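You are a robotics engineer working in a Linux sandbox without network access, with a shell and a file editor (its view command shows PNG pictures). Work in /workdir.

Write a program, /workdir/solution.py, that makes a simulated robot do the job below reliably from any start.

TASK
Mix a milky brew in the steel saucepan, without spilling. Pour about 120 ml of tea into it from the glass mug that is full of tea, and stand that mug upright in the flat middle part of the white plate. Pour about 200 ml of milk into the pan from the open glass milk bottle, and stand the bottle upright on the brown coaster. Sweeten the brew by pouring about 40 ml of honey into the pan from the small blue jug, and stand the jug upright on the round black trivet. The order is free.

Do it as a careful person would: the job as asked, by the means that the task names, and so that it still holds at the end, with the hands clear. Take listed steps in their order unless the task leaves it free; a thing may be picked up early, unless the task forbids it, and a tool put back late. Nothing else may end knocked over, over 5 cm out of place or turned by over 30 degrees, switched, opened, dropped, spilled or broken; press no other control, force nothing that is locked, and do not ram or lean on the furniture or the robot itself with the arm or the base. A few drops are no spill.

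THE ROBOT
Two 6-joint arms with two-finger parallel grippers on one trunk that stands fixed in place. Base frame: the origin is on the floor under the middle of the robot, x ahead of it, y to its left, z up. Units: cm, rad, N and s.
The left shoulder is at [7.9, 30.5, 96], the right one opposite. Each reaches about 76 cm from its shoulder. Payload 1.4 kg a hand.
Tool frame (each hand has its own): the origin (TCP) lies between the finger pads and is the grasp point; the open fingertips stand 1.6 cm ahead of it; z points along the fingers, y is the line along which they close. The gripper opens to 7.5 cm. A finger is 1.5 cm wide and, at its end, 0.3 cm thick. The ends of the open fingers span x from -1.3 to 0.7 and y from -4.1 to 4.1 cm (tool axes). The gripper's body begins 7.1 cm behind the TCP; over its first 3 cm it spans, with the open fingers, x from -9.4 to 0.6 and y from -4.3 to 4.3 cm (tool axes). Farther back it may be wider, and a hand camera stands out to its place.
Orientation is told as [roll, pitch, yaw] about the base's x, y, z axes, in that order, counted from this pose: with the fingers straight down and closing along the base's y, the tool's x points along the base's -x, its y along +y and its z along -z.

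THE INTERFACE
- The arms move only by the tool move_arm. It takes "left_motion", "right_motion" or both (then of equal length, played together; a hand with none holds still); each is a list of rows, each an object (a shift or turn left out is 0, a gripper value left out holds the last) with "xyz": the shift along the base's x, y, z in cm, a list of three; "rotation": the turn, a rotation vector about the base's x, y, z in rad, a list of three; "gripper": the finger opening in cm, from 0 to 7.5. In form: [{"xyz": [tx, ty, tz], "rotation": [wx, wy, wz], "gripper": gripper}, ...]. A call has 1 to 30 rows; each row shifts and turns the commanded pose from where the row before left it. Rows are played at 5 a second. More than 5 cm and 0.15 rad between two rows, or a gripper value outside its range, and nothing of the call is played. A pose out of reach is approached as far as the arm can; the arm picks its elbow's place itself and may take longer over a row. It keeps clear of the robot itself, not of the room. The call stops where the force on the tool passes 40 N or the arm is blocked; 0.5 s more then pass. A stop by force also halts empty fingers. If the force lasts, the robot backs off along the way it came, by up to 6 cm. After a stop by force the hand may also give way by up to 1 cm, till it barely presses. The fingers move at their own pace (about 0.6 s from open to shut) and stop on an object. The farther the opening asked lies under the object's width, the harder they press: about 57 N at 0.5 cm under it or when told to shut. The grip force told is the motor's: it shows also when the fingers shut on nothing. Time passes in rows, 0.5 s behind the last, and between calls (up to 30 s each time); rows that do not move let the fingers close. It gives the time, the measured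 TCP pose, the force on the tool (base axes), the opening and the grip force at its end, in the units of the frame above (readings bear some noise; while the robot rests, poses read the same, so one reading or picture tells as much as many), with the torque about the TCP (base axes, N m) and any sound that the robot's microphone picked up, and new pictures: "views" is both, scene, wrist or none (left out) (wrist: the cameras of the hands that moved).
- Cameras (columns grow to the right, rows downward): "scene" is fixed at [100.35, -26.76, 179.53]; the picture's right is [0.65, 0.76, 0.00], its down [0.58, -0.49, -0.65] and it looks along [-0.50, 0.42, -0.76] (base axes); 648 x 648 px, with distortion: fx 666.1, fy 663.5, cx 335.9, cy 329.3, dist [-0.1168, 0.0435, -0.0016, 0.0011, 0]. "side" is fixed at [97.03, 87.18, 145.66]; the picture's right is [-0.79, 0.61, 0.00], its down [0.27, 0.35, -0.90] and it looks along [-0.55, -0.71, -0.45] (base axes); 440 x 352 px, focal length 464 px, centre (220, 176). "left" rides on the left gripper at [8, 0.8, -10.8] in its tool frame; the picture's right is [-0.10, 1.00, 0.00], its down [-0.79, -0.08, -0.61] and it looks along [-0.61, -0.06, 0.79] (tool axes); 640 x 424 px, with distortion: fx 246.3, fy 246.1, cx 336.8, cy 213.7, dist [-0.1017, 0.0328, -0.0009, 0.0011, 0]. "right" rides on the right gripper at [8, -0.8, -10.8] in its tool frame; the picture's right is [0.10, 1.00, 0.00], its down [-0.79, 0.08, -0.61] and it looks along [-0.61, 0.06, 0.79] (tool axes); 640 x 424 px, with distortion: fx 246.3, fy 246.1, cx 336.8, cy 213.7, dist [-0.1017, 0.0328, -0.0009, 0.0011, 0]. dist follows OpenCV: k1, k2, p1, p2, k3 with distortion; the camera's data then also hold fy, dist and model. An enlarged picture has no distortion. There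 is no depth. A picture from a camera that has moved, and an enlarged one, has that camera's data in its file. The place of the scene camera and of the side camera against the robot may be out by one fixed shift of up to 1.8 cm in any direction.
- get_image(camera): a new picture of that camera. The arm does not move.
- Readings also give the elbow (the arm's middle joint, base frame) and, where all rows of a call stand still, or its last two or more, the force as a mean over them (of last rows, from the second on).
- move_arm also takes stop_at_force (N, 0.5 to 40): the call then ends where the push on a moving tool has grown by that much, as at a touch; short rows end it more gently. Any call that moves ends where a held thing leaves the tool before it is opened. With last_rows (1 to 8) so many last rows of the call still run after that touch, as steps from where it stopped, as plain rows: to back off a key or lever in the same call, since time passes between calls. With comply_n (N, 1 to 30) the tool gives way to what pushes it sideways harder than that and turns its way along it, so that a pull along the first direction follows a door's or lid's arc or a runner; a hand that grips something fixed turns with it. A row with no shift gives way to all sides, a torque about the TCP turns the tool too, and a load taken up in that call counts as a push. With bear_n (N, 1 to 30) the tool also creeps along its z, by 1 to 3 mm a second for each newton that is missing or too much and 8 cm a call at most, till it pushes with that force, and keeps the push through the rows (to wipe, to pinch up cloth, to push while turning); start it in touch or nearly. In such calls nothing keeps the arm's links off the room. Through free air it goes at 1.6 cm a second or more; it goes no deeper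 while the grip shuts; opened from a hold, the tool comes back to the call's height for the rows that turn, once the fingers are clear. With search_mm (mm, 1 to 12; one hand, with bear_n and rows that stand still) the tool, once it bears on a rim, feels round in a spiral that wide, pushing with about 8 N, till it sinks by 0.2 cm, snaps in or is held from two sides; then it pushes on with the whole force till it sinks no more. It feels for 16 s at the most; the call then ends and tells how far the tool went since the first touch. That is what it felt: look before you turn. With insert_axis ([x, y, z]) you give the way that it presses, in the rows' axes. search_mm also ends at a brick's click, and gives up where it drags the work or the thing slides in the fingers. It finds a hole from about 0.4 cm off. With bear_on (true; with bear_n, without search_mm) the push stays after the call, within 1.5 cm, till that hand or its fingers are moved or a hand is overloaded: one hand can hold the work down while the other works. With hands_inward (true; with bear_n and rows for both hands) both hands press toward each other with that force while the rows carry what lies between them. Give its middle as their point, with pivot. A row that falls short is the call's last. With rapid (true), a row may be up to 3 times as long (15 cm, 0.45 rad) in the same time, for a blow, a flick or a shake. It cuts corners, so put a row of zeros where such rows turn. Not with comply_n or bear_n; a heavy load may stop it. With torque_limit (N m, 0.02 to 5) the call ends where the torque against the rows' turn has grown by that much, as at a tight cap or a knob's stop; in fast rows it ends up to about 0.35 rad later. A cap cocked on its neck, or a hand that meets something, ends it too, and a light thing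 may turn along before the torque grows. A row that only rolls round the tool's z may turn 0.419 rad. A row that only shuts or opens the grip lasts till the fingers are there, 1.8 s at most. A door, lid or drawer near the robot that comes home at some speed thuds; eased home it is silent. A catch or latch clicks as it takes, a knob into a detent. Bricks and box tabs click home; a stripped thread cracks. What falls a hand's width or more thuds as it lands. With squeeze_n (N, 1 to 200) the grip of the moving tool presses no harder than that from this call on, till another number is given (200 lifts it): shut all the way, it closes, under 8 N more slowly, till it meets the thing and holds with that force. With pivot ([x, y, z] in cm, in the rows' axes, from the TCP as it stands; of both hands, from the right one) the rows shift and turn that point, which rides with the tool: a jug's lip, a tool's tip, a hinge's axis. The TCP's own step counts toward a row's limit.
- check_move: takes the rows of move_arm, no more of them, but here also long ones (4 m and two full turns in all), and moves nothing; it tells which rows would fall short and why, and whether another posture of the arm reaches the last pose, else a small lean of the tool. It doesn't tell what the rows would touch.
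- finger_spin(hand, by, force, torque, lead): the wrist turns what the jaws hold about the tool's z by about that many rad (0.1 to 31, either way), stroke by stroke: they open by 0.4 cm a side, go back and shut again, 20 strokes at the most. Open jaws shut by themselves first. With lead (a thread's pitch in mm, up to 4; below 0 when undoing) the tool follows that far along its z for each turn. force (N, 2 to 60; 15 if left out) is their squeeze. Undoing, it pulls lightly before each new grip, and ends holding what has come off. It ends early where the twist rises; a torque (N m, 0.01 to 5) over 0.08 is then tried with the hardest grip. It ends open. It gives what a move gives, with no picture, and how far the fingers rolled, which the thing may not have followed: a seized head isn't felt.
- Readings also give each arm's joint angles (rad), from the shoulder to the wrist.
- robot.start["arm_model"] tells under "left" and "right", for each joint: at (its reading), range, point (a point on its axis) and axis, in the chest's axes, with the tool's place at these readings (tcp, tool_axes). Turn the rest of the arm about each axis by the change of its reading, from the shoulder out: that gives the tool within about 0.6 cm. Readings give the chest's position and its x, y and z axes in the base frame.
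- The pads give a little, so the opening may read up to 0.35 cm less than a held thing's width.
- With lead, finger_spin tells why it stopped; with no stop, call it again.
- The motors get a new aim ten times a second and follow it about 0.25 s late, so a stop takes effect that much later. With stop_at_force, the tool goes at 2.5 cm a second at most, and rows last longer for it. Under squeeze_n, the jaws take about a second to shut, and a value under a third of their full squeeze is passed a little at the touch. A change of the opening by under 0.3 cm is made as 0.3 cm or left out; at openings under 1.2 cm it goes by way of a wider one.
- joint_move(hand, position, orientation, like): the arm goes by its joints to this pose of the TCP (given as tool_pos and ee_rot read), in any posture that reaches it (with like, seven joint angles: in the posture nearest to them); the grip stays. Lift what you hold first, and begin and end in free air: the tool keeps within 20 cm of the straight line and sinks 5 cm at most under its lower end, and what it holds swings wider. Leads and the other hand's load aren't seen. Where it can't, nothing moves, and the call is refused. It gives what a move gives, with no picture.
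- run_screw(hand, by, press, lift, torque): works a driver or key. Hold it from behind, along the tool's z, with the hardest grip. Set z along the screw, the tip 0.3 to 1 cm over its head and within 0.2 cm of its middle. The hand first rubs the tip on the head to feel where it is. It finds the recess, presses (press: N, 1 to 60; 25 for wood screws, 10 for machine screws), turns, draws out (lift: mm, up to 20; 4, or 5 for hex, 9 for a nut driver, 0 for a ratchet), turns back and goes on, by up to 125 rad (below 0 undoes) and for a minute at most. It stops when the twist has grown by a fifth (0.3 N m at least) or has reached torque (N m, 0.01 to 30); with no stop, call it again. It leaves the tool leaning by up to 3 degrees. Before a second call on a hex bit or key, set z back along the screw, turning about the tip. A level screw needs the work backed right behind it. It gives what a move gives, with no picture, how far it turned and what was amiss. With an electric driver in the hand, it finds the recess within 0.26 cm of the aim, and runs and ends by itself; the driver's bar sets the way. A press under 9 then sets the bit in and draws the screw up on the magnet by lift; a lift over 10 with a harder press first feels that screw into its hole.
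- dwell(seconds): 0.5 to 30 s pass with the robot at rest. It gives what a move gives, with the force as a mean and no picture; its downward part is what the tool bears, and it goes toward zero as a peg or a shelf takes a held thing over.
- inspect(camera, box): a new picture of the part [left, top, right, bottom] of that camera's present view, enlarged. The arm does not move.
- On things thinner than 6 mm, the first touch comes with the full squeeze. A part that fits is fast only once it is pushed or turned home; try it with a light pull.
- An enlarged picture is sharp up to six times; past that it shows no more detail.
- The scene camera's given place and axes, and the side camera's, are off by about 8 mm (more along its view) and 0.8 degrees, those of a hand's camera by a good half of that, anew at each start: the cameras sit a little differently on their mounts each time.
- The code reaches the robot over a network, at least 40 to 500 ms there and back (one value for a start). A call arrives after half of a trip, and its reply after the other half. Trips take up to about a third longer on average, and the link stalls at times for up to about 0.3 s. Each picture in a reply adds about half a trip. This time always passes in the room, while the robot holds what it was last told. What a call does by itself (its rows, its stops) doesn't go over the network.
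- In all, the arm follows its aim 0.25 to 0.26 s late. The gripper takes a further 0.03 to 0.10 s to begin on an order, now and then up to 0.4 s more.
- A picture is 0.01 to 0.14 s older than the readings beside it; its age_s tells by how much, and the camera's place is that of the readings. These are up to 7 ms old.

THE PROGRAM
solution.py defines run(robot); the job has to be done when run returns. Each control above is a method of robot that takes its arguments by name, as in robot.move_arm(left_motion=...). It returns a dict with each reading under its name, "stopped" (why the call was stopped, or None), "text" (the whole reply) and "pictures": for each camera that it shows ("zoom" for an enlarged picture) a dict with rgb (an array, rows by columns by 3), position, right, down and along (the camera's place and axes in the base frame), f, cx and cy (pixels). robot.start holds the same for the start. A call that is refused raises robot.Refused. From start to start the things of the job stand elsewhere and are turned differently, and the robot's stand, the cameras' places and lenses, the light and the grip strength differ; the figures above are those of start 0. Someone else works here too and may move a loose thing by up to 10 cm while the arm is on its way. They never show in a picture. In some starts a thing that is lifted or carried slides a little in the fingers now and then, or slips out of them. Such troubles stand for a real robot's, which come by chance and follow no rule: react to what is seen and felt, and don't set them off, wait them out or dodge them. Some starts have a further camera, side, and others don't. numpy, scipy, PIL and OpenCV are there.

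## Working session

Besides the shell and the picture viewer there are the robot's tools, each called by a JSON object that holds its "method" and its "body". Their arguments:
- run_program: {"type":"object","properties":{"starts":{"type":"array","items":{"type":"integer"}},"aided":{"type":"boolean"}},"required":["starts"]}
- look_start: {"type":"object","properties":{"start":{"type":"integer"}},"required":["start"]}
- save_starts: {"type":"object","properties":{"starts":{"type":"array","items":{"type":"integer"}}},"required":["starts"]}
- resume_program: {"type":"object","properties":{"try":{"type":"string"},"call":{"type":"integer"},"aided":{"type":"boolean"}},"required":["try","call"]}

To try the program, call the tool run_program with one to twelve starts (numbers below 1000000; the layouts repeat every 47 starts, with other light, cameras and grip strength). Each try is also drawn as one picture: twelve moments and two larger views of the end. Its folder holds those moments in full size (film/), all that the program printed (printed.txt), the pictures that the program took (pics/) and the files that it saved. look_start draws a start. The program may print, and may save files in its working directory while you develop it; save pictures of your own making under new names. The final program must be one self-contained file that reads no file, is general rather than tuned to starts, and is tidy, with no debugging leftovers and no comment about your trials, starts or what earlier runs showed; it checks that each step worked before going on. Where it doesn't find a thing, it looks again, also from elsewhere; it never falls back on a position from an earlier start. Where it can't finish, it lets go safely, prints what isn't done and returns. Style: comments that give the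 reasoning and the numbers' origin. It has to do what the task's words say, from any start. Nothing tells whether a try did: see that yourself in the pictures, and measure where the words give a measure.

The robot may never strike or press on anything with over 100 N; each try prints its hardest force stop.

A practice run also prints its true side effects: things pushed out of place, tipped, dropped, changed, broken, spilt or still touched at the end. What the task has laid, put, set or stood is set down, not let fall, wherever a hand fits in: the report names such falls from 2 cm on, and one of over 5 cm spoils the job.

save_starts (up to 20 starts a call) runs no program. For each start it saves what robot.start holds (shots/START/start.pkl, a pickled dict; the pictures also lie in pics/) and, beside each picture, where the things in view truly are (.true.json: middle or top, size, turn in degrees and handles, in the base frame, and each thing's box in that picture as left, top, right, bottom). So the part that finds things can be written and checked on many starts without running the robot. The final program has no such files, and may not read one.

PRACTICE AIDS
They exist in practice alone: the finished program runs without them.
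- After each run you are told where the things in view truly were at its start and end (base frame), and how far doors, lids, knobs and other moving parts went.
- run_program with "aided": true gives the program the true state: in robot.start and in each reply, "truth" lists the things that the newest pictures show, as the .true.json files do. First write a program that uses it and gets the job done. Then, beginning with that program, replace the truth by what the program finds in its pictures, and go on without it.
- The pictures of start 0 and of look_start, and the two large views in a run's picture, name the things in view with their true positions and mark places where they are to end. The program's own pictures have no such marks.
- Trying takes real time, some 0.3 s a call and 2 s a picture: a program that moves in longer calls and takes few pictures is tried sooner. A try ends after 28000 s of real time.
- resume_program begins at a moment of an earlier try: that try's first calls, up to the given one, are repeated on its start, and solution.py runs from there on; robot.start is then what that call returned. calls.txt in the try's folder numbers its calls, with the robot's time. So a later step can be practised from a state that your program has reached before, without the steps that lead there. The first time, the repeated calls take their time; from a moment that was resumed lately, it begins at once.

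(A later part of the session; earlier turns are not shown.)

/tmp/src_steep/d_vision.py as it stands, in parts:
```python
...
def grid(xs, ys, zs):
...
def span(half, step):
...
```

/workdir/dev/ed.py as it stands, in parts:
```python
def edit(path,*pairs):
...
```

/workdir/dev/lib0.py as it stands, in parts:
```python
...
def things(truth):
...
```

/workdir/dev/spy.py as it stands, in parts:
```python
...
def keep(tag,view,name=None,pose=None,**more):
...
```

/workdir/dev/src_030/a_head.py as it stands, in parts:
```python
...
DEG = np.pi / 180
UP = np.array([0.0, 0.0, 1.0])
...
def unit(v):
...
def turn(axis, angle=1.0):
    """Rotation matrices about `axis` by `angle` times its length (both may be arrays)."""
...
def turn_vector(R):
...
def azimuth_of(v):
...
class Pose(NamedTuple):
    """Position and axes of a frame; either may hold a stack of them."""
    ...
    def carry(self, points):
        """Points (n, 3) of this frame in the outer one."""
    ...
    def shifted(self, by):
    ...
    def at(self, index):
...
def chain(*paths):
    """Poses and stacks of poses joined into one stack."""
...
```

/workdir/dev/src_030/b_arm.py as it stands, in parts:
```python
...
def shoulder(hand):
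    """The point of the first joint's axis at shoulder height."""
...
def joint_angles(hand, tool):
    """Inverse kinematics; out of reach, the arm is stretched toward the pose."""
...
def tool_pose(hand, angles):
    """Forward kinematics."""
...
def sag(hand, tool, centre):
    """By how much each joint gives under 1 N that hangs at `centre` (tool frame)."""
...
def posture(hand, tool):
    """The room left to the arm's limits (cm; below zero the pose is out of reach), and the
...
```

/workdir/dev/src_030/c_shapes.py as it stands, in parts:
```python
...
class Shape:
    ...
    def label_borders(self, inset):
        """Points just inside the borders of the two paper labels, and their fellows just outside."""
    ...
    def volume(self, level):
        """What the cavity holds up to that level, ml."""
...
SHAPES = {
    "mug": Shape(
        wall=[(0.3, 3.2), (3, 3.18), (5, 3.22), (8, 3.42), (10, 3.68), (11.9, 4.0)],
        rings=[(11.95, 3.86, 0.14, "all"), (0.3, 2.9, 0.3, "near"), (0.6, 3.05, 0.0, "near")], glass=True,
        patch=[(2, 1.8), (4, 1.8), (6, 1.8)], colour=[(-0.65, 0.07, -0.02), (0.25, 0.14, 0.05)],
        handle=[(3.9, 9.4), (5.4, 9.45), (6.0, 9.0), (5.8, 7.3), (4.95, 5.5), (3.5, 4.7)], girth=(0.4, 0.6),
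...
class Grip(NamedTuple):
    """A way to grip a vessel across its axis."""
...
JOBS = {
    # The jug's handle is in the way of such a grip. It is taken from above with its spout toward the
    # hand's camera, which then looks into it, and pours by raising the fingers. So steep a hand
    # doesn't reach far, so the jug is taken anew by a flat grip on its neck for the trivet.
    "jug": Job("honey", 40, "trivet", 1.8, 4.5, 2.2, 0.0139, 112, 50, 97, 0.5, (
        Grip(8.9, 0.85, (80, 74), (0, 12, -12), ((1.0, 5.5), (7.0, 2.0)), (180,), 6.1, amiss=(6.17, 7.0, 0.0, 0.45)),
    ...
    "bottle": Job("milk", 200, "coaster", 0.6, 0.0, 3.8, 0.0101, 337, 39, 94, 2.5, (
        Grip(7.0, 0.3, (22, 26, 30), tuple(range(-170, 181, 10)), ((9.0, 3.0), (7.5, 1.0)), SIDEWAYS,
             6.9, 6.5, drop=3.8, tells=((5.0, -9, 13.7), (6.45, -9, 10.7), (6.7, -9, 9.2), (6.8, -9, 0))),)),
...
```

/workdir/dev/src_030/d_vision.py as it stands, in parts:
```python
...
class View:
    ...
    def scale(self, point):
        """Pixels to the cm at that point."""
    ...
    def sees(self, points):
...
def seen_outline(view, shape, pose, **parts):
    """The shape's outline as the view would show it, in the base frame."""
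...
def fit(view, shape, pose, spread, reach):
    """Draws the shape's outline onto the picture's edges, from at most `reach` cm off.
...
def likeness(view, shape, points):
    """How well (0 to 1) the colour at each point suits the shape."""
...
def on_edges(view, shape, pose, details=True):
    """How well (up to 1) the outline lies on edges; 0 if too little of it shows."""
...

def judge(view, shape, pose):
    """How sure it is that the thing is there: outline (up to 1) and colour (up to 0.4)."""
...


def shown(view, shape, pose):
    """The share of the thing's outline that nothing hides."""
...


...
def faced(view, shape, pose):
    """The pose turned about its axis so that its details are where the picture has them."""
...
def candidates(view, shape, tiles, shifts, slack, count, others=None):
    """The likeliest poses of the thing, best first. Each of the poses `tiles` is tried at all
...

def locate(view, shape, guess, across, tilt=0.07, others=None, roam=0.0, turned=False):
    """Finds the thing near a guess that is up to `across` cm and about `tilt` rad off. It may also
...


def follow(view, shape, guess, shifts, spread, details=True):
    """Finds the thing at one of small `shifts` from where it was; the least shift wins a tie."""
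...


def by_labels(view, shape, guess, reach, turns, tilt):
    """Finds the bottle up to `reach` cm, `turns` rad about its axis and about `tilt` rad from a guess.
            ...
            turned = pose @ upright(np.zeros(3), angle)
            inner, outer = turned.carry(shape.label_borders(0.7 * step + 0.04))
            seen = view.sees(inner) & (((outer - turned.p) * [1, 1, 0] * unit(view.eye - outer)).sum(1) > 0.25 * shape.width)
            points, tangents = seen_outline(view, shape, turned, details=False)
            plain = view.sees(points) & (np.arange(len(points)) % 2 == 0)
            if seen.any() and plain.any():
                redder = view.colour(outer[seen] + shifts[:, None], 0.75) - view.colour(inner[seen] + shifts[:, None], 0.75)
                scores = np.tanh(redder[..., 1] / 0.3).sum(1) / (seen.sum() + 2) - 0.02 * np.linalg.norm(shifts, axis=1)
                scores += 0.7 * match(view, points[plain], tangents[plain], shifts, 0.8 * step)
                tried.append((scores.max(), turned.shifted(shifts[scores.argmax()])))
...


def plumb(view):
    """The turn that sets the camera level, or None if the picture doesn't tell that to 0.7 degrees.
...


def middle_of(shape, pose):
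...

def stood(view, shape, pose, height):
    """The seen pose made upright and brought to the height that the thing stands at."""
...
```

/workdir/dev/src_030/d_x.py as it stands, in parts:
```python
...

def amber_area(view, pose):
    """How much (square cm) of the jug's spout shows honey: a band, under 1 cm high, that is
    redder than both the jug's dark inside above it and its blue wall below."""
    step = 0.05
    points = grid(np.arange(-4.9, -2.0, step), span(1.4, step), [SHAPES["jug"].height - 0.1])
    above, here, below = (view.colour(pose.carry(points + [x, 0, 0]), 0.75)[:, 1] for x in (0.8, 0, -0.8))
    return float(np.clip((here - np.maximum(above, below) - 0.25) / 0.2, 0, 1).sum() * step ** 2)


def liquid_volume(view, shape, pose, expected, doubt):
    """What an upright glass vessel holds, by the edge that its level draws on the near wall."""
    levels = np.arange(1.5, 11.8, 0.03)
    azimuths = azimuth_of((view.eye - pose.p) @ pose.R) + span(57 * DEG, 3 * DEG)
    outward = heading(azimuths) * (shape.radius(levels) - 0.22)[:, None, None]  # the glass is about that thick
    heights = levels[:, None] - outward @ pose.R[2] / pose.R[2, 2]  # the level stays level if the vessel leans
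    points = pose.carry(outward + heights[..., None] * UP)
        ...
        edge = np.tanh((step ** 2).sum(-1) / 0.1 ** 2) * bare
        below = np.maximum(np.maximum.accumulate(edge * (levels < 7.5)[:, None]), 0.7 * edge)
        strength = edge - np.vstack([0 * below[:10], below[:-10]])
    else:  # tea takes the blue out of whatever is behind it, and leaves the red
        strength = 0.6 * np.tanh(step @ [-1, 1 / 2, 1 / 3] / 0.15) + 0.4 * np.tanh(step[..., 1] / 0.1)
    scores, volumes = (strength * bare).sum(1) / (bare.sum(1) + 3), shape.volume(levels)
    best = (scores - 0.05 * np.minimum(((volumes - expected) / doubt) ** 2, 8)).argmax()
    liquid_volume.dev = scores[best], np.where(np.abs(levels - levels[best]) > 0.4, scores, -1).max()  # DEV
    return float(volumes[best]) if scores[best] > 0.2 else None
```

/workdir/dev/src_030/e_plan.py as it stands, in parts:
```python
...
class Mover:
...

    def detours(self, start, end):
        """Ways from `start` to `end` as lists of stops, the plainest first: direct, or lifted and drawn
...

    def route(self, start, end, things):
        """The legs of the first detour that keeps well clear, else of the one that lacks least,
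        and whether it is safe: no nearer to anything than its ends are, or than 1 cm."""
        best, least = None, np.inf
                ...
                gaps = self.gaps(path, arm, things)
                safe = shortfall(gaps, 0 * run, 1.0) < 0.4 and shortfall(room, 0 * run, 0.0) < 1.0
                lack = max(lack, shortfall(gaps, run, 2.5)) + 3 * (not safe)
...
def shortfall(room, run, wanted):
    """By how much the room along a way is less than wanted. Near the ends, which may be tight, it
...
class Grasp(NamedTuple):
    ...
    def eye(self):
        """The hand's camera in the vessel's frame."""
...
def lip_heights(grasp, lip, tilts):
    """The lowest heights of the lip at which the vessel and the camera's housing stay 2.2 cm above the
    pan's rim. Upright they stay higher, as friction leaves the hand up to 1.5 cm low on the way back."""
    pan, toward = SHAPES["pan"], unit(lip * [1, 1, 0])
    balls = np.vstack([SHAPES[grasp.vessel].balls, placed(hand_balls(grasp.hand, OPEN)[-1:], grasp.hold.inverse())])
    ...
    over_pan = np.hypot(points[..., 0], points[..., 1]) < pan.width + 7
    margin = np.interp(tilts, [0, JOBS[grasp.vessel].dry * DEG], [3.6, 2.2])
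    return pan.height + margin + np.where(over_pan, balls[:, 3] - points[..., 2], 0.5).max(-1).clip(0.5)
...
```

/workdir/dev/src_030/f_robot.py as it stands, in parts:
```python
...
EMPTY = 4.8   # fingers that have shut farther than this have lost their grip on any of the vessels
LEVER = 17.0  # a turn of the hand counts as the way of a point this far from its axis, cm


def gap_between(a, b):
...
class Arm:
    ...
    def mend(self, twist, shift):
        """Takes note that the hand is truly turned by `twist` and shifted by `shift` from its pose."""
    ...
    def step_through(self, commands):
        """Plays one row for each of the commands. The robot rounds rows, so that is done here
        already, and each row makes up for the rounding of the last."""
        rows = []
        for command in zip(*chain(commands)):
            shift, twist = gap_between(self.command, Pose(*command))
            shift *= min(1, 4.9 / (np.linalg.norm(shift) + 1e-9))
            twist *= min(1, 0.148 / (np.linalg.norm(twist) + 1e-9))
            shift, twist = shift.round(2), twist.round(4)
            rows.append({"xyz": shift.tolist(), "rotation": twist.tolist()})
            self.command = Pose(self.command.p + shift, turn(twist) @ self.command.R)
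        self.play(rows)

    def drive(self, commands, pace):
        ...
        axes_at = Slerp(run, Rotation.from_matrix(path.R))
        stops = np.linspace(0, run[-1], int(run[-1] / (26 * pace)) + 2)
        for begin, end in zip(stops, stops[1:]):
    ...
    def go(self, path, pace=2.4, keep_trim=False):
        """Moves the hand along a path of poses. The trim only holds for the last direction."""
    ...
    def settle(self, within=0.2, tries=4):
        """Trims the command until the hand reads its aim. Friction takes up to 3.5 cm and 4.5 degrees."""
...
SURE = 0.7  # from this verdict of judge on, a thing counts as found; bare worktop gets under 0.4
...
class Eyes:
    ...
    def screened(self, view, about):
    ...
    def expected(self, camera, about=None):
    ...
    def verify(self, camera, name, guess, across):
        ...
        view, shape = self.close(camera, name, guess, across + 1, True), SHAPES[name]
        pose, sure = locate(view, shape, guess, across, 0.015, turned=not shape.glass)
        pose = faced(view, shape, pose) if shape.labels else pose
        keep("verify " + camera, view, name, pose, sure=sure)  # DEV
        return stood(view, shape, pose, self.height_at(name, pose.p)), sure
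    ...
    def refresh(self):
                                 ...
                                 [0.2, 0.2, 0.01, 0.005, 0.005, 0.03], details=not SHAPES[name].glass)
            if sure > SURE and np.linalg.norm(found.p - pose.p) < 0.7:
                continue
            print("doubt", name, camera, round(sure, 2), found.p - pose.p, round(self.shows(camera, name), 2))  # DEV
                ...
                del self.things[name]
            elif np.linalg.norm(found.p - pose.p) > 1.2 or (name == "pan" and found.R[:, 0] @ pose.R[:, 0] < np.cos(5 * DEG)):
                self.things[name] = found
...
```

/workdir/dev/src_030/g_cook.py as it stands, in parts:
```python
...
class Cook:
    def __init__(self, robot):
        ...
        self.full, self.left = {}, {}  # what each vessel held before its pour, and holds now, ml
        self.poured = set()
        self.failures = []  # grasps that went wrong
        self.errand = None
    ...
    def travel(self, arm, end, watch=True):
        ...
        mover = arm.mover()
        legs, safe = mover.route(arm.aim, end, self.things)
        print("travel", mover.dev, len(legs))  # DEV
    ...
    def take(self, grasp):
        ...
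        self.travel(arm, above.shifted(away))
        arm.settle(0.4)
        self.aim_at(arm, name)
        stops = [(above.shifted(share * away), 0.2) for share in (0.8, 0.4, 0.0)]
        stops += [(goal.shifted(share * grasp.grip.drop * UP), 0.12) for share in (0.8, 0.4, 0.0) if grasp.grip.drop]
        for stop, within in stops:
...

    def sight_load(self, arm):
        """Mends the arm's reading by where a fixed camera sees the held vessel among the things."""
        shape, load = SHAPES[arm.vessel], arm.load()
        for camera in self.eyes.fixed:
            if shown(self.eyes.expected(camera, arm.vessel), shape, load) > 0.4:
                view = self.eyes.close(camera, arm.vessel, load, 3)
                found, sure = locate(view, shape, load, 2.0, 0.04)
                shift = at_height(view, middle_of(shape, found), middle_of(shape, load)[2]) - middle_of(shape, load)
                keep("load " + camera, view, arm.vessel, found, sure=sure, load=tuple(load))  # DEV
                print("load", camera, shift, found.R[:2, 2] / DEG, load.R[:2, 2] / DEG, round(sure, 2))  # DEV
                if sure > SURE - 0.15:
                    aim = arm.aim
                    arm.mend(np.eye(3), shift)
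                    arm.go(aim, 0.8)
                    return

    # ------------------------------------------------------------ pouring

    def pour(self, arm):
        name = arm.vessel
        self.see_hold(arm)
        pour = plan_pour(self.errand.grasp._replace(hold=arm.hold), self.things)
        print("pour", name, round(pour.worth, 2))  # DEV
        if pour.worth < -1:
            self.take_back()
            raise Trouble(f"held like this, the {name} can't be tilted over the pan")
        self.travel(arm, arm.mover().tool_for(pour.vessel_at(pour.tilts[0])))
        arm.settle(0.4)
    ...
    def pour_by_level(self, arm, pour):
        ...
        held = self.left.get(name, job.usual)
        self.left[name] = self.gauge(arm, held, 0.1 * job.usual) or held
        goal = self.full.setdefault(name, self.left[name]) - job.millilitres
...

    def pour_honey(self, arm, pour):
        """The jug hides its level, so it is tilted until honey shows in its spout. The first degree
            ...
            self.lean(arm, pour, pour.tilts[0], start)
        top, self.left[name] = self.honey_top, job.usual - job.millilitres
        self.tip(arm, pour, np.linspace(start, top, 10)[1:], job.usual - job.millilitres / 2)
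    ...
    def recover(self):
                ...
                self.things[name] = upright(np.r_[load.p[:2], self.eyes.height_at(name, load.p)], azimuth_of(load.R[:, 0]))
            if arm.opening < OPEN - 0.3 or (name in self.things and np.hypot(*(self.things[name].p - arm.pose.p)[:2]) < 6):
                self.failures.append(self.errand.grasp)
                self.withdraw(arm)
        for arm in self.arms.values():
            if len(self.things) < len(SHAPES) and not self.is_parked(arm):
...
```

```bash
cd /workdir/dev; export OMP_NUM_THREADS=1 OPENBLAS_NUM_THREADS=1; PYTHONPATH=. python3 - <<'EOF'
from ed import edit
edit('c_shapes.py',
 ("Grip(7.0, 0.3, (22, 26, 30), tuple","Grip(7.0, 0.6, (24, 26), tuple"))
edit('d_vision.py',
 ("def judge(view","def shown(",'''def label_contrast(view, shape, pose, shifts, inset):
    """At each shift, how well (up to 1) the labels' borders are blue inside and not blue outside."""
    inner, outer = pose.carry(shape.label_borders(inset))
    seen = view.sees(inner) & (((outer - pose.p) * [1, 1, 0] * unit(view.eye - outer)).sum(1) > 0.25 * shape.width)
    redder = view.colour(outer[seen] + shifts[:, None], 0.75) - view.colour(inner[seen] + shifts[:, None], 0.75)
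    return np.tanh(redder[..., 1] / 0.3).sum(1) / (seen.sum() + 2)


def judge(view, shape, pose):
    """How sure it is that the thing is there: outline (up to 1) and colour (up to 0.4).
    The bottle's glass is faint and its milk may be gone, so its labels count instead."""
    patch = pose.carry(shape.patch)
    plain = view.sees(patch)
    colour = likeness(view, shape, patch[plain]).mean() if plain.any() else 0.5
    if shape.labels:
        contrast = label_contrast(view, shape, pose, np.zeros((1, 3)), max(0.12, 1.2 / view.scale(pose.p)))[0]
        colour = 0.25 + 0.5 * colour + 1.5 * contrast
    return on_edges(view, shape, pose, not shape.glass) + 0.4 * colour


'''),
 ("def locate(view","def follow(",'''def locate(view, shape, guess, across, tilt, turned=False):
    """Finds the thing near a guess that is up to `across` cm and about `tilt` rad off, and may be
    `turned` any way about its axis. Gives its pose and judge's verdict."""
    sight = middle_of(shape, guess) - view.eye
    distance, along = np.linalg.norm(sight), unit(sight)
    side = unit(np.cross(along, view.camera.R[:, 1]))
    step = max(0.15, across / 10)
    shifts = grid(span(across, step), span(across, step), span(min(across, 0.1 * distance), 0.05 * distance))
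    shifts = shifts @ np.array([side, np.cross(along, side), along])
    best = guess, 0.0
    for pose in candidates(view, shape, [guess], shifts, 0.8 * step, 3):
        pose = faced(view, shape, pose) if turned else pose
        pose, _ = fit(view, shape, pose, [min(across, 1.0)] * 3 + [tilt, tilt, 0.15], 0.15 + 1.2 * step + 3 * tilt)
        best = max(best, (pose, judge(view, shape, pose)), key=lambda pair: pair[1])
    return best


'''),
 ("            inner, outer = turned.carry(shape.label_borders(0.7","                scores += 0.7 * match",'''            points, tangents = seen_outline(view, shape, turned, details=False)
            plain = view.sees(points) & (np.arange(len(points)) % 2 == 0)
            if plain.any():
                scores = label_contrast(view, shape, turned, shifts, 0.7 * step + 0.04) - 0.02 * np.linalg.norm(shifts, axis=1)
'''),
 ("def plumb(view):",'''def pinpoint(view, shape, guess, across, tilt, turned=False):
    """As locate, but the bottle is also sought by its labels: its outline alone may slip along its axis."""
    pose, sure = locate(view, shape, guess, across, tilt, turned)
    if not shape.labels:
        return pose, sure
    poses = [pose] + [by_labels(view, shape, start, reach, 10 * DEG, tilt)[0] for start, reach in [(pose, 0.8), (guess, across)]]
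    return max(((pose, judge(view, shape, pose)) for pose in poses), key=lambda pair: pair[1])


def plumb(view):'''))
edit('d_x.py',
 ("def amber_area(","def liquid_volume(",'''def amber_area(view, pose):
    """How much (square cm) of the jug's spout is yellower than its dark inside. The glaze is blue,
    and its highlights are pink rather than yellow, so this grows when honey comes into view."""
    step, level = 0.05, [SHAPES["jug"].height - 0.1]
    spout, inside = (view.colour(pose.carry(grid(np.arange(*ends, step), span(1.1, step), level)), 0.75) @ [0, 0.5, 1]
                     for ends in [(-4.6, -2.0), (-2.0, -1.2)])
    return float(np.clip((spout - np.median(inside) - 0.15) / 0.1, 0, 1).sum() * step ** 2)


'''),
 ("    best = (scores - 0.05 * np.minimum(((volumes - expected) / doubt) ** 2, 8)).argmax()\n",
  "    scores[np.abs(volumes - expected) > 4 * doubt] = 0\n    best = (scores - 0.05 * np.minimum(((volumes - expected) / doubt) ** 2, 8)).argmax()\n"),
 ("        below = np.maximum(np.maximum.accumulate(edge * (levels < 7.5)[:, None]), 0.7 * edge)\n",
  "        below = np.maximum(np.maximum.accumulate(edge * ((levels < 7.5) & likely)[:, None]), 0.7 * edge)\n"),
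 ("    levels = np.arange(1.5, 11.8, 0.03)\n","    levels = np.arange(1.5, 11.8, 0.03)\n    volumes = shape.volume(levels)\n    likely = np.abs(volumes - expected) < 4 * doubt\n"),
 ("    scores, volumes = (strength * bare).sum(1) / (bare.sum(1) + 3), shape.volume(levels)\n    scores[np.abs(volumes - expected) > 4 * doubt] = 0\n","    scores = likely * (strength * bare).sum(1) / (bare.sum(1) + 3)\n"))
edit('e_plan.py',
 ("    def detours(self","    def route(self",'''    def drawn_in(self, pose, farther):
        """The pose drawn toward the shoulder until it is within reach, and `farther` cm more."""
        outward = (pose.p - shoulder(self.hand)) * [1, 1, 0]
        most = max(np.linalg.norm(outward) - 27, 0)
        draws = np.minimum(np.arange(16), most)
        room = posture(self.hand, pose.shifted(-unit(outward) * draws[:, None]))[0]
        return pose.shifted(-unit(outward) * min(draws[np.minimum(room, 1).argmax()] + farther, most))

    def detours(self, start, end):
        """Ways from `start` to `end` as lists of stops, the plainest first: direct, or lifted and drawn
        in. A steep hand can't rise far, so it may also take on the flatter pitch for the lifted part."""
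        yield [start, end]
        flatter = max(start, end, key=lambda pose: pose.R[2, 2])
        options = itertools.product((4, 8, 11, 14, 19, 25), (0, 4, 9, 15), range(1 + (abs(start.R[2, 2] - end.R[2, 2]) > 0.1)))
        for rise, draw, flatten in sorted(options, key=lambda option: np.dot(option, [1, 1.5, 8])):
            stops = [start]
            for pose in (start, end):
                swing = azimuth_of(pose.p - shoulder(self.hand)) - azimuth_of(flatter.p - shoulder(self.hand))
                place = np.r_[pose.p[:2], max(pose.p[2], min(start.p[2], end.p[2]) + rise)]
                stops.append(self.drawn_in(Pose(place, turn(UP, swing) @ flatter.R if flatten else pose.R), draw))
            yield stops + [end]

'''),
 ('''    """The lowest heights of the lip at which the vessel and the camera's housing stay 2.2 cm above the
    pan's rim. Upright they stay higher, as friction leaves the hand up to 1.5 cm low on the way back."""''',
  '''    """The lowest heights of the lip at which the vessel and the camera's housing stay 2.2 cm above the
    pan's rim; 3 cm for the jug, which may swing. Upright they stay higher, as friction leaves the hand
    up to 1.5 cm low on the way back."""'''),
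 ("JOBS[grasp.vessel].dry * DEG], [3.6, 2.2])","JOBS[grasp.vessel].dry * DEG], [3.6, 3.0 if grasp.vessel == \"jug\" else 2.2])"))
edit('f_robot.py',
 ("LEVER = 17.0  # a turn of the hand counts as the way of a point this far from its axis, cm\n",
  "LEVER = 17.0  # a turn of the hand counts as the way of a point this far from its axis, cm\nHEAVY = 5.5   # a load over this (N) bends the hand down by more than 9 degrees\n"),
 ('''        already, and each row makes up for the rounding of the last."""
        rows = []
        for command in zip(*chain(commands)):
''','''        already, and each row makes up for the rounding of the last.
        The robot takes itself for blocked if a call ends too far from its command. Friction holds
        a quarter of the load, so under a heavy one the command is let down by that much at the end."""
        rows, commands = [], chain(commands)
        if self.weight > HEAVY:
            last = commands.at(-1)
            eased = joint_angles(self.hand, last) + 0.25 * self.weight * sag(self.hand, last, self.centre)
            commands = chain(commands, last, tool_pose(self.hand, eased))
        for command in zip(*commands):
'''),
 ("int(run[-1] / (26 * pace)) + 2)","int(run[-1] / (24 * pace)) + 2)"),
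 ('''        pose, sure = locate(view, shape, guess, across, 0.015, turned=not shape.glass)
        pose = faced(view, shape, pose) if shape.labels else pose
''','''        pose, sure = pinpoint(view, shape, guess, across, 0.015, turned=name != "mug")  # whose handle is too faint
'''),
 ("            if sure > SURE and np.linalg.norm(found.p - pose.p) < 0.7:\n","            if sure > SURE and aside(view, found.p, pose.p) < 0.6:\n"),
 ("            elif np.linalg.norm(found.p - pose.p) > 1.2 or","            elif aside(view, found.p, pose.p) > 1.0 or"))
edit('d_vision.py',
 ("def stood(view",'''def aside(view, point, other):
    """How far apart two points are across the line of sight."""
    return np.linalg.norm(np.cross(point - other, unit(other - view.eye)))


def stood(view'''))
edit('g_cook.py',
 ("    def sight_load(self","    # ------------------------------------------------------------ pouring",'''    def sight_load(self, arm):
        """Mends the arm's reading under its load. The room behind a glass vessel tells the hand's lean.
        Each fixed camera tells the vessel's place across its line of sight, to 0.4 cm; the reading
        itself is good to 2 cm, and to 0.6 cm in height."""
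        name, shape, aim = arm.vessel, SHAPES[arm.vessel], arm.aim
        view = self.see_hold(arm)
        twist = plumb(self.eyes.screened(view, None)) if shape.glass else None
        print("plumb held", None if twist is None else turn_vector(twist) / DEG)  # DEV
        if twist is not None:
            arm.mend(twist, np.zeros(3))
        load = arm.load()
        middle, weights, pull = middle_of(shape, load), np.diag(np.array([2.0, 2.0, 0.6]) ** -2), np.zeros(3)
        for camera in self.eyes.fixed:
            if shown(self.eyes.expected(camera, name), shape, load) > 0.4:
                view = self.eyes.close(camera, name, load, 3)
                found, sure = pinpoint(view, shape, load, 2.0, 0.04)
                keep("load " + camera, view, arm.vessel, found, sure=sure, load=tuple(load))  # DEV
                print("load", camera, middle_of(shape, found) - middle, found.R[:2, 2] / DEG, load.R[:2, 2] / DEG, round(sure, 2))  # DEV
                if sure > SURE - 0.1:
                    sight = unit(middle - view.eye)
                    across = (np.eye(3) - np.outer(sight, sight)) / 0.4 ** 2
                    weights, pull = weights + across, pull + across @ (middle_of(shape, found) - middle)
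        print("load shift", np.linalg.solve(weights, pull))  # DEV
        arm.mend(np.eye(3), np.linalg.solve(weights, pull))
        arm.go(aim, 0.8, keep_trim=True)

'''),
 ('''        arm.settle(0.4)
        self.see_hold(arm)
        self.sight_load(arm)
        try:''','''        arm.settle(0.4)
        self.sight_load(arm)
        try:'''),
 ('''        arm.settle(0.4)
        self.see_hold(arm)
        self.sight_load(arm)
        goal''','''        arm.settle(0.4)
        self.sight_load(arm)
        goal'''),
 ("self.gauge(arm, held, 0.1 * job.usual) or held","self.gauge(arm, held, 0.25 * job.millilitres if name in self.full else 0.05 * job.usual) or held"),
 ("    def pour_honey(self","        top, self.left[name] = self.honey_top",'''    def tilt_till_honey_shows(self, arm, pour):
        """Tilts the jug in steps of 2 degrees. Gives the tilt at which honey first filled 0.3 square cm
        of the spout, and the tilt reached. The first two pictures tell what shows without honey."""
        tilts, areas = np.arange(53, 74, 2) * DEG, []
        self.lean(arm, pour, pour.tilts[0], tilts[0] - 2 * DEG)
        for tilt in tilts:
            self.tip(arm, pour, [tilt] * 3, JOBS["jug"].usual)
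            areas.append(amber_area(self.see_hold(arm), arm.load()))
            print("amber", round(tilt / DEG), round(np.arccos(arm.load().R[2, 2]) / DEG, 1), round(areas[-1], 2))  # DEV
            enough = max(areas[:2]) + 0.3
            if areas[-1] > enough:
                return np.interp(enough, areas[-2:], [tilt - 2 * DEG, tilt]), tilt
        return tilts[-1], tilts[-1]

    def pour_honey(self, arm, pour):
        """The jug hides its level, so it is tilted until honey shows in its spout. The first 4 degrees
        beyond that bring the honey over the lip, and each further one pours 2.5 ml."""
        name, job = arm.vessel, JOBS[arm.vessel]
        self.check_hold(arm, pour)
        if self.honey_top is None:
            onset, start = self.tilt_till_honey_shows(arm, pour)
            self.honey_top = onset + (4 + job.millilitres / 2.5) * DEG
        else:
            start = job.dry * DEG
            self.lean(arm, pour, pour.tilts[0], start)
'''),
 ("        self.poured = set()\n","        self.honey_top = None          # the tilt that pours the right amount of honey\n        self.poured = set()\n"))
EOF
./build.sh spy.py p11.py; python3 t52.py 2>&1 | cut -c1-200 | head -60; python3 t43.py
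```

```text
030_start33 {'trivet': array([70.99,  6.96]), 'plate': array([ 46.28, -13.98]), 'pan': array([58.04, 30.35]), 'jug': array([41.55, 29.91]), 'coaster': array([42.  , 63.55]), 'mug': array([52.83, 11.58
-0.7546117809344436 [66.84  5.23 91.8 ] (0.0, 4.0) end [ 66.46   5.29 104.21] 4.507451727402562
[] gap -2.4 at 10/27 [ 50.4   24.26 102.7 ] pan room 0.8 26 ends [3.   1.12] [9.28 0.82]
[array([ 37.38,  30.23, 105.75]), array([ 65.53,   5.67, 105.75])] gap -1.3 at 19/44 [ 49.26  24.83 105.76] pan room 0.8 43 ends [3.   1.12] [9.28 0.82]
[array([ 37.38,  30.23, 109.75]), array([ 62.75,   6.8 , 109.75])] gap 0.1 at 29/48 [ 57.1   16.37 109.76] mug room 0.8 47 ends [3.   1.12] [9.28 0.82]
[array([ 33.38,  30.2 , 105.75]), array([ 61.83,   7.18, 105.75])] gap -1.4 at 29/46 [ 56.59  15.32 105.76] mug room 0.8 45 ends [3.   1.12] [9.28 0.82]
[array([ 37.38,  30.23, 112.75]), array([ 60.9 ,   7.56, 112.75])] gap 1.1 at 49/50 [ 66.46   5.29 104.21] pan room 0.8 49 ends [3.   1.12] [9.28 0.82]
[array([ 33.38,  30.2 , 109.75]), array([ 59.05,   8.32, 109.75])] gap -0.8 at 29/48 [ 53.95  16.58 109.76] mug room 0.8 47 ends [3.   1.12] [9.28 0.82]
[array([ 37.38,  30.23, 115.75]), array([ 58.12,   8.7 , 115.75])] gap 1.1 at 50/52 [ 65.86   5.52 105.04] mug room 0.8 51 ends [3.   1.12] [9.28 0.82]
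[array([ 33.38,  30.2 , 112.75]), array([ 57.2 ,   9.07, 112.75])] gap 0.3 at 40/50 [ 60.02   7.86 110.12] pan room 0.8 49 ends [3.   1.12] [9.28 0.82]
[array([ 33.  ,  30.2 , 105.75]), array([ 57.2 ,   9.07, 105.75])] gap -2.8 at 29/47 [ 54.19  14.54 105.75] mug room 0.8 46 ends [3.   1.12] [9.28 0.82]
[array([ 37.38,  30.23, 120.75]), array([ 53.5 ,  10.59, 120.75])] gap 1.1 at 54/55 [ 66.46   5.29 104.21] pan room 0.8 54 ends [3.   1.12] [9.28 0.82]
[array([ 33.38,  30.2 , 115.75]), array([ 54.42,  10.21, 115.75])] gap 0.5 at 44/53 [ 59.99   7.81 110.37] pan room 0.8 52 ends [3.   1.12] [9.28 0.82]
[array([ 33.  ,  30.2 , 109.75]), array([ 54.42,  10.21, 109.75])] gap -1.6 at 36/49 [ 56.12   9.46 108.96] mug room 0.8 48 ends [3.   1.12] [9.28 0.82]
[array([ 33.  ,  30.2 , 112.75]), array([ 52.57,  10.97, 112.75])] gap -0.6 at 39/50 [ 57.14   8.95 109.91] mug room 0.8 49 ends [3.   1.12] [9.28 0.82]
[array([ 33.38,  30.2 , 120.75]), array([ 49.79,  12.1 , 120.75])] gap 0.6 at 49/57 [ 60.22   7.6  110.31] pan room 0.8 56 ends [3.   1.12] [9.28 0.82]
[array([ 37.38,  30.23, 126.75]), array([ 52.57,  10.97, 126.75])] gap 1.1 at 60/61 [ 66.46   5.29 104.21] pan room -5.2 39 ends [3.   1.12] [9.28 0.82]
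[array([ 33.  ,  30.2 , 105.75]), array([ 51.65,  11.34, 105.75])] gap -3.1 at 35/47 [ 55.53   9.6  105.34] mug room 0.8 46 ends [3.   1.12] [9.28 0.82]
[array([ 33.  ,  30.2 , 115.75]), array([ 49.79,  12.1 , 115.75])] gap -0.6 at 44/53 [ 58.51   8.28 109.64] pan room 0.8 52 ends [3.   1.12] [9.28 0.82]
[array([ 33.  ,  30.2 , 109.75]), array([ 48.87,  12.48, 109.75])] gap -2.7 at 37/48 [ 55.35   9.55 107.67] mug room 0.8 47 ends [3.   1.12] [9.28 0.82]
[array([ 33.38,  30.2 , 126.75]), array([ 48.87,  12.48, 126.75])] gap 1.1 at 60/61 [ 66.46   5.29 104.21] pan room -2.1 38 ends [3.   1.12] [9.28 0.82]
[array([ 33.  ,  30.2 , 120.75]), array([ 45.17,  13.99, 120.75])] gap -0.6 at 49/57 [ 59.18   7.83 109.73] pan room 0.8 56 ends [3.   1.12] [9.28 0.82]
[array([ 33.  ,  30.2 , 112.75]), array([ 47.02,  13.24, 112.75])] gap -1.6 at 40/51 [ 55.5    9.39 108.96] mug room 0.8 50 ends [3.   1.12] [9.28 0.82]
[array([ 33.  ,  30.2 , 115.75]), array([ 44.24,  14.37, 115.75])] gap -1.1 at 43/53 [ 56.23   8.92 109.41] mug room 0.8 52 ends [3.   1.12] [9.28 0.82]
[array([ 33.  ,  30.2 , 126.75]), array([ 44.24,  14.37, 126.75])] gap 0.8 at 54/61 [ 60.49   7.3  110.09] pan room 0.8 60 ends [3.   1.12] [9.28 0.82]
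[array([ 33.  ,  30.2 , 120.75]), array([ 39.61,  16.26, 120.75])] gap -0.8 at 48/56 [ 57.95   7.95 109.25] pan room 0.8 55 ends [3.   1.12] [9.28 0.82]
[array([ 33.  ,  30.2 , 126.75]), array([ 38.69,  16.64, 126.75])] gap -0.4 at 54/61 [ 59.47   7.36 109.62] pan room 0.8 60 ends [3.   1.12] [9.28 0.82]
030_start18 {'trivet': array([73.52, -2.98]), 'plate': array([ 49.81, -22.3 ]), 'pan': array([60.99, 19.12]), 'jug': array([45.05, 18.92]), 'bottle': array([59.06, 37.49]), 'coaster': array([45.93, 46
1.0204398020838377 [72.49 -5.47 91.8 ] (4.0, 3.5) end [ 68.48  -7.9  103.99] 31.199010768229602
[] gap -2.6 at 8/25 [ 54.57  12.02 103.67] pan room 3.3 0 ends [3.  2.8] [3.25 6.03]
[array([ 44.41,  17.55, 107.45]), array([ 68.48,  -7.9 , 107.45])] gap -1.0 at 21/44 [ 57.42   8.61 107.49] mug room 1.9 9 ends [3.  2.8] [3.25 6.03]
[array([ 43.15,  15.99, 111.45]), array([ 67.53,  -8.24, 111.45])] gap 0.8 at 24/48 [ 57.28   6.65 111.49] mug room 1.2 11 ends [3.  2.8] [3.25 6.03]
[array([ 41.9 ,  14.43, 107.45]), array([ 64.7 ,  -9.24, 107.45])] gap -3.2 at 26/45 [ 58.64   1.31 107.49] mug room 3.3 0 ends [3.  2.8] [3.25 6.03]
[array([ 41.27,  13.66, 114.45]), array([ 65.65,  -8.9 , 114.45])] gap 2.3 at 44/51 [ 67.06  -8.41 109.22] pan room 1.8 37 ends [3.  2.8] [3.25 6.03]
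[array([ 40.64,  12.88, 111.45]), array([ 63.76,  -9.57, 111.45])] gap 0.3 at 38/49 [ 64.19  -9.42 110.77] pan room 3.3 0 ends [3.  2.8] [3.25 6.03]
[array([ 40.01,  12.1 , 117.45]), array([ 63.76,  -9.57, 117.45])] gap 2.0 at 49/55 [ 66.79  -8.51 108.79] pan room 1.2 15 ends [3.  2.8] [3.25 6.03]
[array([ 38.76,  10.54, 114.45]), array([ 61.88, -10.24, 114.45])] gap 0.4 at 43/52 [ 64.42  -9.35 110.42] pan room 3.3 0 ends [3.  2.8] [3.25 6.03]
[array([ 38.76,  10.54, 107.45]), array([ 59.99, -10.9 , 107.45])] gap -3.2 at 26/48 [ 53.11   0.29 107.49] mug room 3.3 0 ends [3.  2.8] [3.25 6.03]
[array([ 36.24,   7.43, 122.45]), array([ 59.05, -11.24, 122.45])] gap 1.1 at 52/59 [ 65.16  -9.11 110.5 ] pan room 1.3 19 ends [3.  2.8] [3.25 6.03]
[array([ 37.5 ,   8.99, 117.45]), array([ 59.99, -10.9 , 117.45])] gap 0.4 at 47/56 [ 63.96  -9.53 111.17] pan room 3.3 0 ends [3.  2.8] [3.25 6.03]
[array([ 37.5 ,   8.99, 111.45]), array([ 59.05, -11.24, 111.45])] gap -0.6 at 43/51 [ 63.41  -9.73 108.  ] pan room 3.3 0 ends [3.  2.8] [3.25 6.03]
[array([ 35.61,   6.66, 114.45]), array([ 57.16, -11.91, 114.45])] gap -0.6 at 45/54 [ 62.03 -10.24 109.97] pan room 3.3 0 ends [3.  2.8] [3.25 6.03]
[array([ 33.73,   4.32, 122.45]), array([ 55.28, -12.57, 122.45])] gap 0.1 at 54/61 [ 64.1   -9.52 110.14] pan room 3.3 0 ends [3.  2.8] [3.25 6.03]
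[array([ 35.61,   6.66, 128.45]), array([ 54.33, -12.91, 128.45])] gap 0.6 at 58/65 [ 64.46  -9.4  110.98] pan room -5.2 21 ends [3.  2.8] [3.25 6.03]
[array([ 34.99,   5.88, 107.45]), array([ 54.33, -12.91, 107.45])] gap -0.8 at 42/52 [ 59.41 -11.19 106.21] pan room 3.3 0 ends [3.  2.8] [3.25 6.03]
[array([ 34.36,   5.1 , 117.45]), array([ 55.28, -12.57, 117.45])] gap -0.3 at 48/57 [ 61.9  -10.31 110.72] pan room 3.3 0 ends [3.  2.8] [3.25 6.03]
[array([ 33.73,   4.32, 111.45]), array([ 53.39, -13.24, 111.45])] gap -0.6 at 45/54 [ 60.46 -10.84 107.97] pan room 3.3 0 ends [3.  2.8] [3.25 6.03]
[array([ 33.1 ,   3.54, 128.45]), array([ 50.56, -14.24, 128.45])] gap 0.1 at 59/66 [ 63.63  -9.75 110.66] pan room -2.5 22 ends [3.  2.8] [3.25 6.03]
[array([ 30.59,   0.43, 122.45]), array([ 50.56, -14.24, 122.45])] gap -0.4 at 55/63 [ 62.25 -10.25 110.45] pan room 3.3 0 ends [3.  2.8] [3.25 6.03]
[array([ 31.84,   1.99, 114.45]), array([ 51.51, -13.91, 114.45])] gap -0.6 at 49/57 [ 61.53 -10.5  108.29] pan room 3.3 0 ends [3.  2.8] [3.25 6.03]
[array([ 30.59,   0.43, 117.45]), array([ 49.62, -14.57, 117.45])] gap -0.8 at 54/61 [ 62.57 -10.15 108.24] pan room 3.3 0 ends [3.  2.8] [3.25 6.03]
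[array([ 29.96,  -0.35, 128.45]), array([ 45.85, -15.91, 128.45])] gap 0.1 at 61/69 [ 61.95 -10.46 111.12] pan room 0.2 24 ends [3.  2.8] [3.25 6.03]
[array([ 26.82,  -4.23, 122.45]), array([ 44.91, -16.24, 122.45])] gap -0.8 at 60/66 [ 63.19 -10.01 108.18] pan room 3.3 0 ends [3.  2.8] [3.25 6.03]
[array([ 26.19,  -5.01, 128.45]), array([ 40.19, -17.91, 128.45])] gap -0.3 at 65/71 [ 63.14 -10.16 108.69] pan room -1.0 26 ends [3.  2.8] [3.25 6.03]
1 336:333 [0.58 0.55] 60:59 [0.52 0.2 ]
12 334:333 [0.69 0.25] 125:126 [0.74 0.11]
14 340:338 [0.35 0.43] 208:207 [0.43 0.2 ] 130:130 [0.72 0.03]
15 336:334 [0.71 0.25] 137:137 [0.75 0.01]
16 336:335 [0.46 0.25] 162:163 [0.47 0.1 ] 108:104 [0.46 0.1 ]
20 334:334 [0.55 0.41] 95:96 [0.77 0.09]
21 340:-1 [0.14 0.51] 176:174 [0.74 0.13] 139:139 [0.73 0.17]
22 341:340 [0.27 0.17] 164:163 [0.75 0.02] 119:118 [0.72 0.02]
23 342:341 [0.61 0.24] 198:193 [0.42 0.1 ] 139:139 [0.77 0.05]
24 332:329 [0.67 0.38] 93:91 [0.73 0.22] 13:31 [0.75 0.17] 13:30 [0.55 0.19] 13:39 [0.32 0.13]
27 343:342 [0.7 0.4] 208:206 [0.47 0.25] 139:137 [0.73 0.19]
8 343:341 [0.72 0.22] 119:119 [0.74 0.06] 38:37 [0.64 0.13]
```

```bash
cd /workdir/dev; export OMP_NUM_THREADS=1 OPENBLAS_NUM_THREADS=1; PYTHONPATH=. python3 - <<'EOF'
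from ed import edit
edit('e_plan.py',
 ('''    def route(self, start, end, things):
        """The legs of the first detour that keeps well clear, else of the one that lacks least,
        and whether it is safe: no nearer to anything than its ends are, or than 1 cm."""''',
  '''    def route(self, start, end, things, margin=0.6):
        """The legs of the first detour that keeps well clear, else of the one that lacks least, and
        whether it is safe: `margin` cm from everything, or not much nearer than its ends are."""'''),
 ("safe = shortfall(gaps, 0 * run, 1.0) < 0.4 and","safe = shortfall(gaps, 0 * run, 1.0) < 1.0 - margin and"))
edit('g_cook.py',
 ("mover.route(arm.aim, end, self.things)","mover.route(arm.aim, end, self.things, max(0.6 - 0.25 * self.setbacks, 0.1))"),
 ('''            if arm.opening < OPEN - 0.3 or (name in self.things and np.hypot(*(self.things[name].p - arm.pose.p)[:2]) < 6):
                self.failures.append(self.errand.grasp)
''','''            self.failures.append(self.errand.grasp)
            if arm.opening < OPEN - 0.3 or (name in self.things and np.hypot(*(self.things[name].p - arm.pose.p)[:2]) < 6):
'''))
EOF
./build.sh spy.py p11.py
(python3 t22.py "range(0,47,2)" > /tmp/o_a.txt 2>&1 &) ; (python3 t22.py "range(1,47,2)" > /tmp/o_b.txt 2>&1 &)
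python3 mkcal.py "{**{s:['*jug'] for s in (43,44,45,46,47,48,49,50)},**{s:['mug','*jug'] for s in (51,52,54,55)}}"; ./build.sh spy.py p13x.py; python3 -m py_compile ../solution.py
```

```text
(no output)
```

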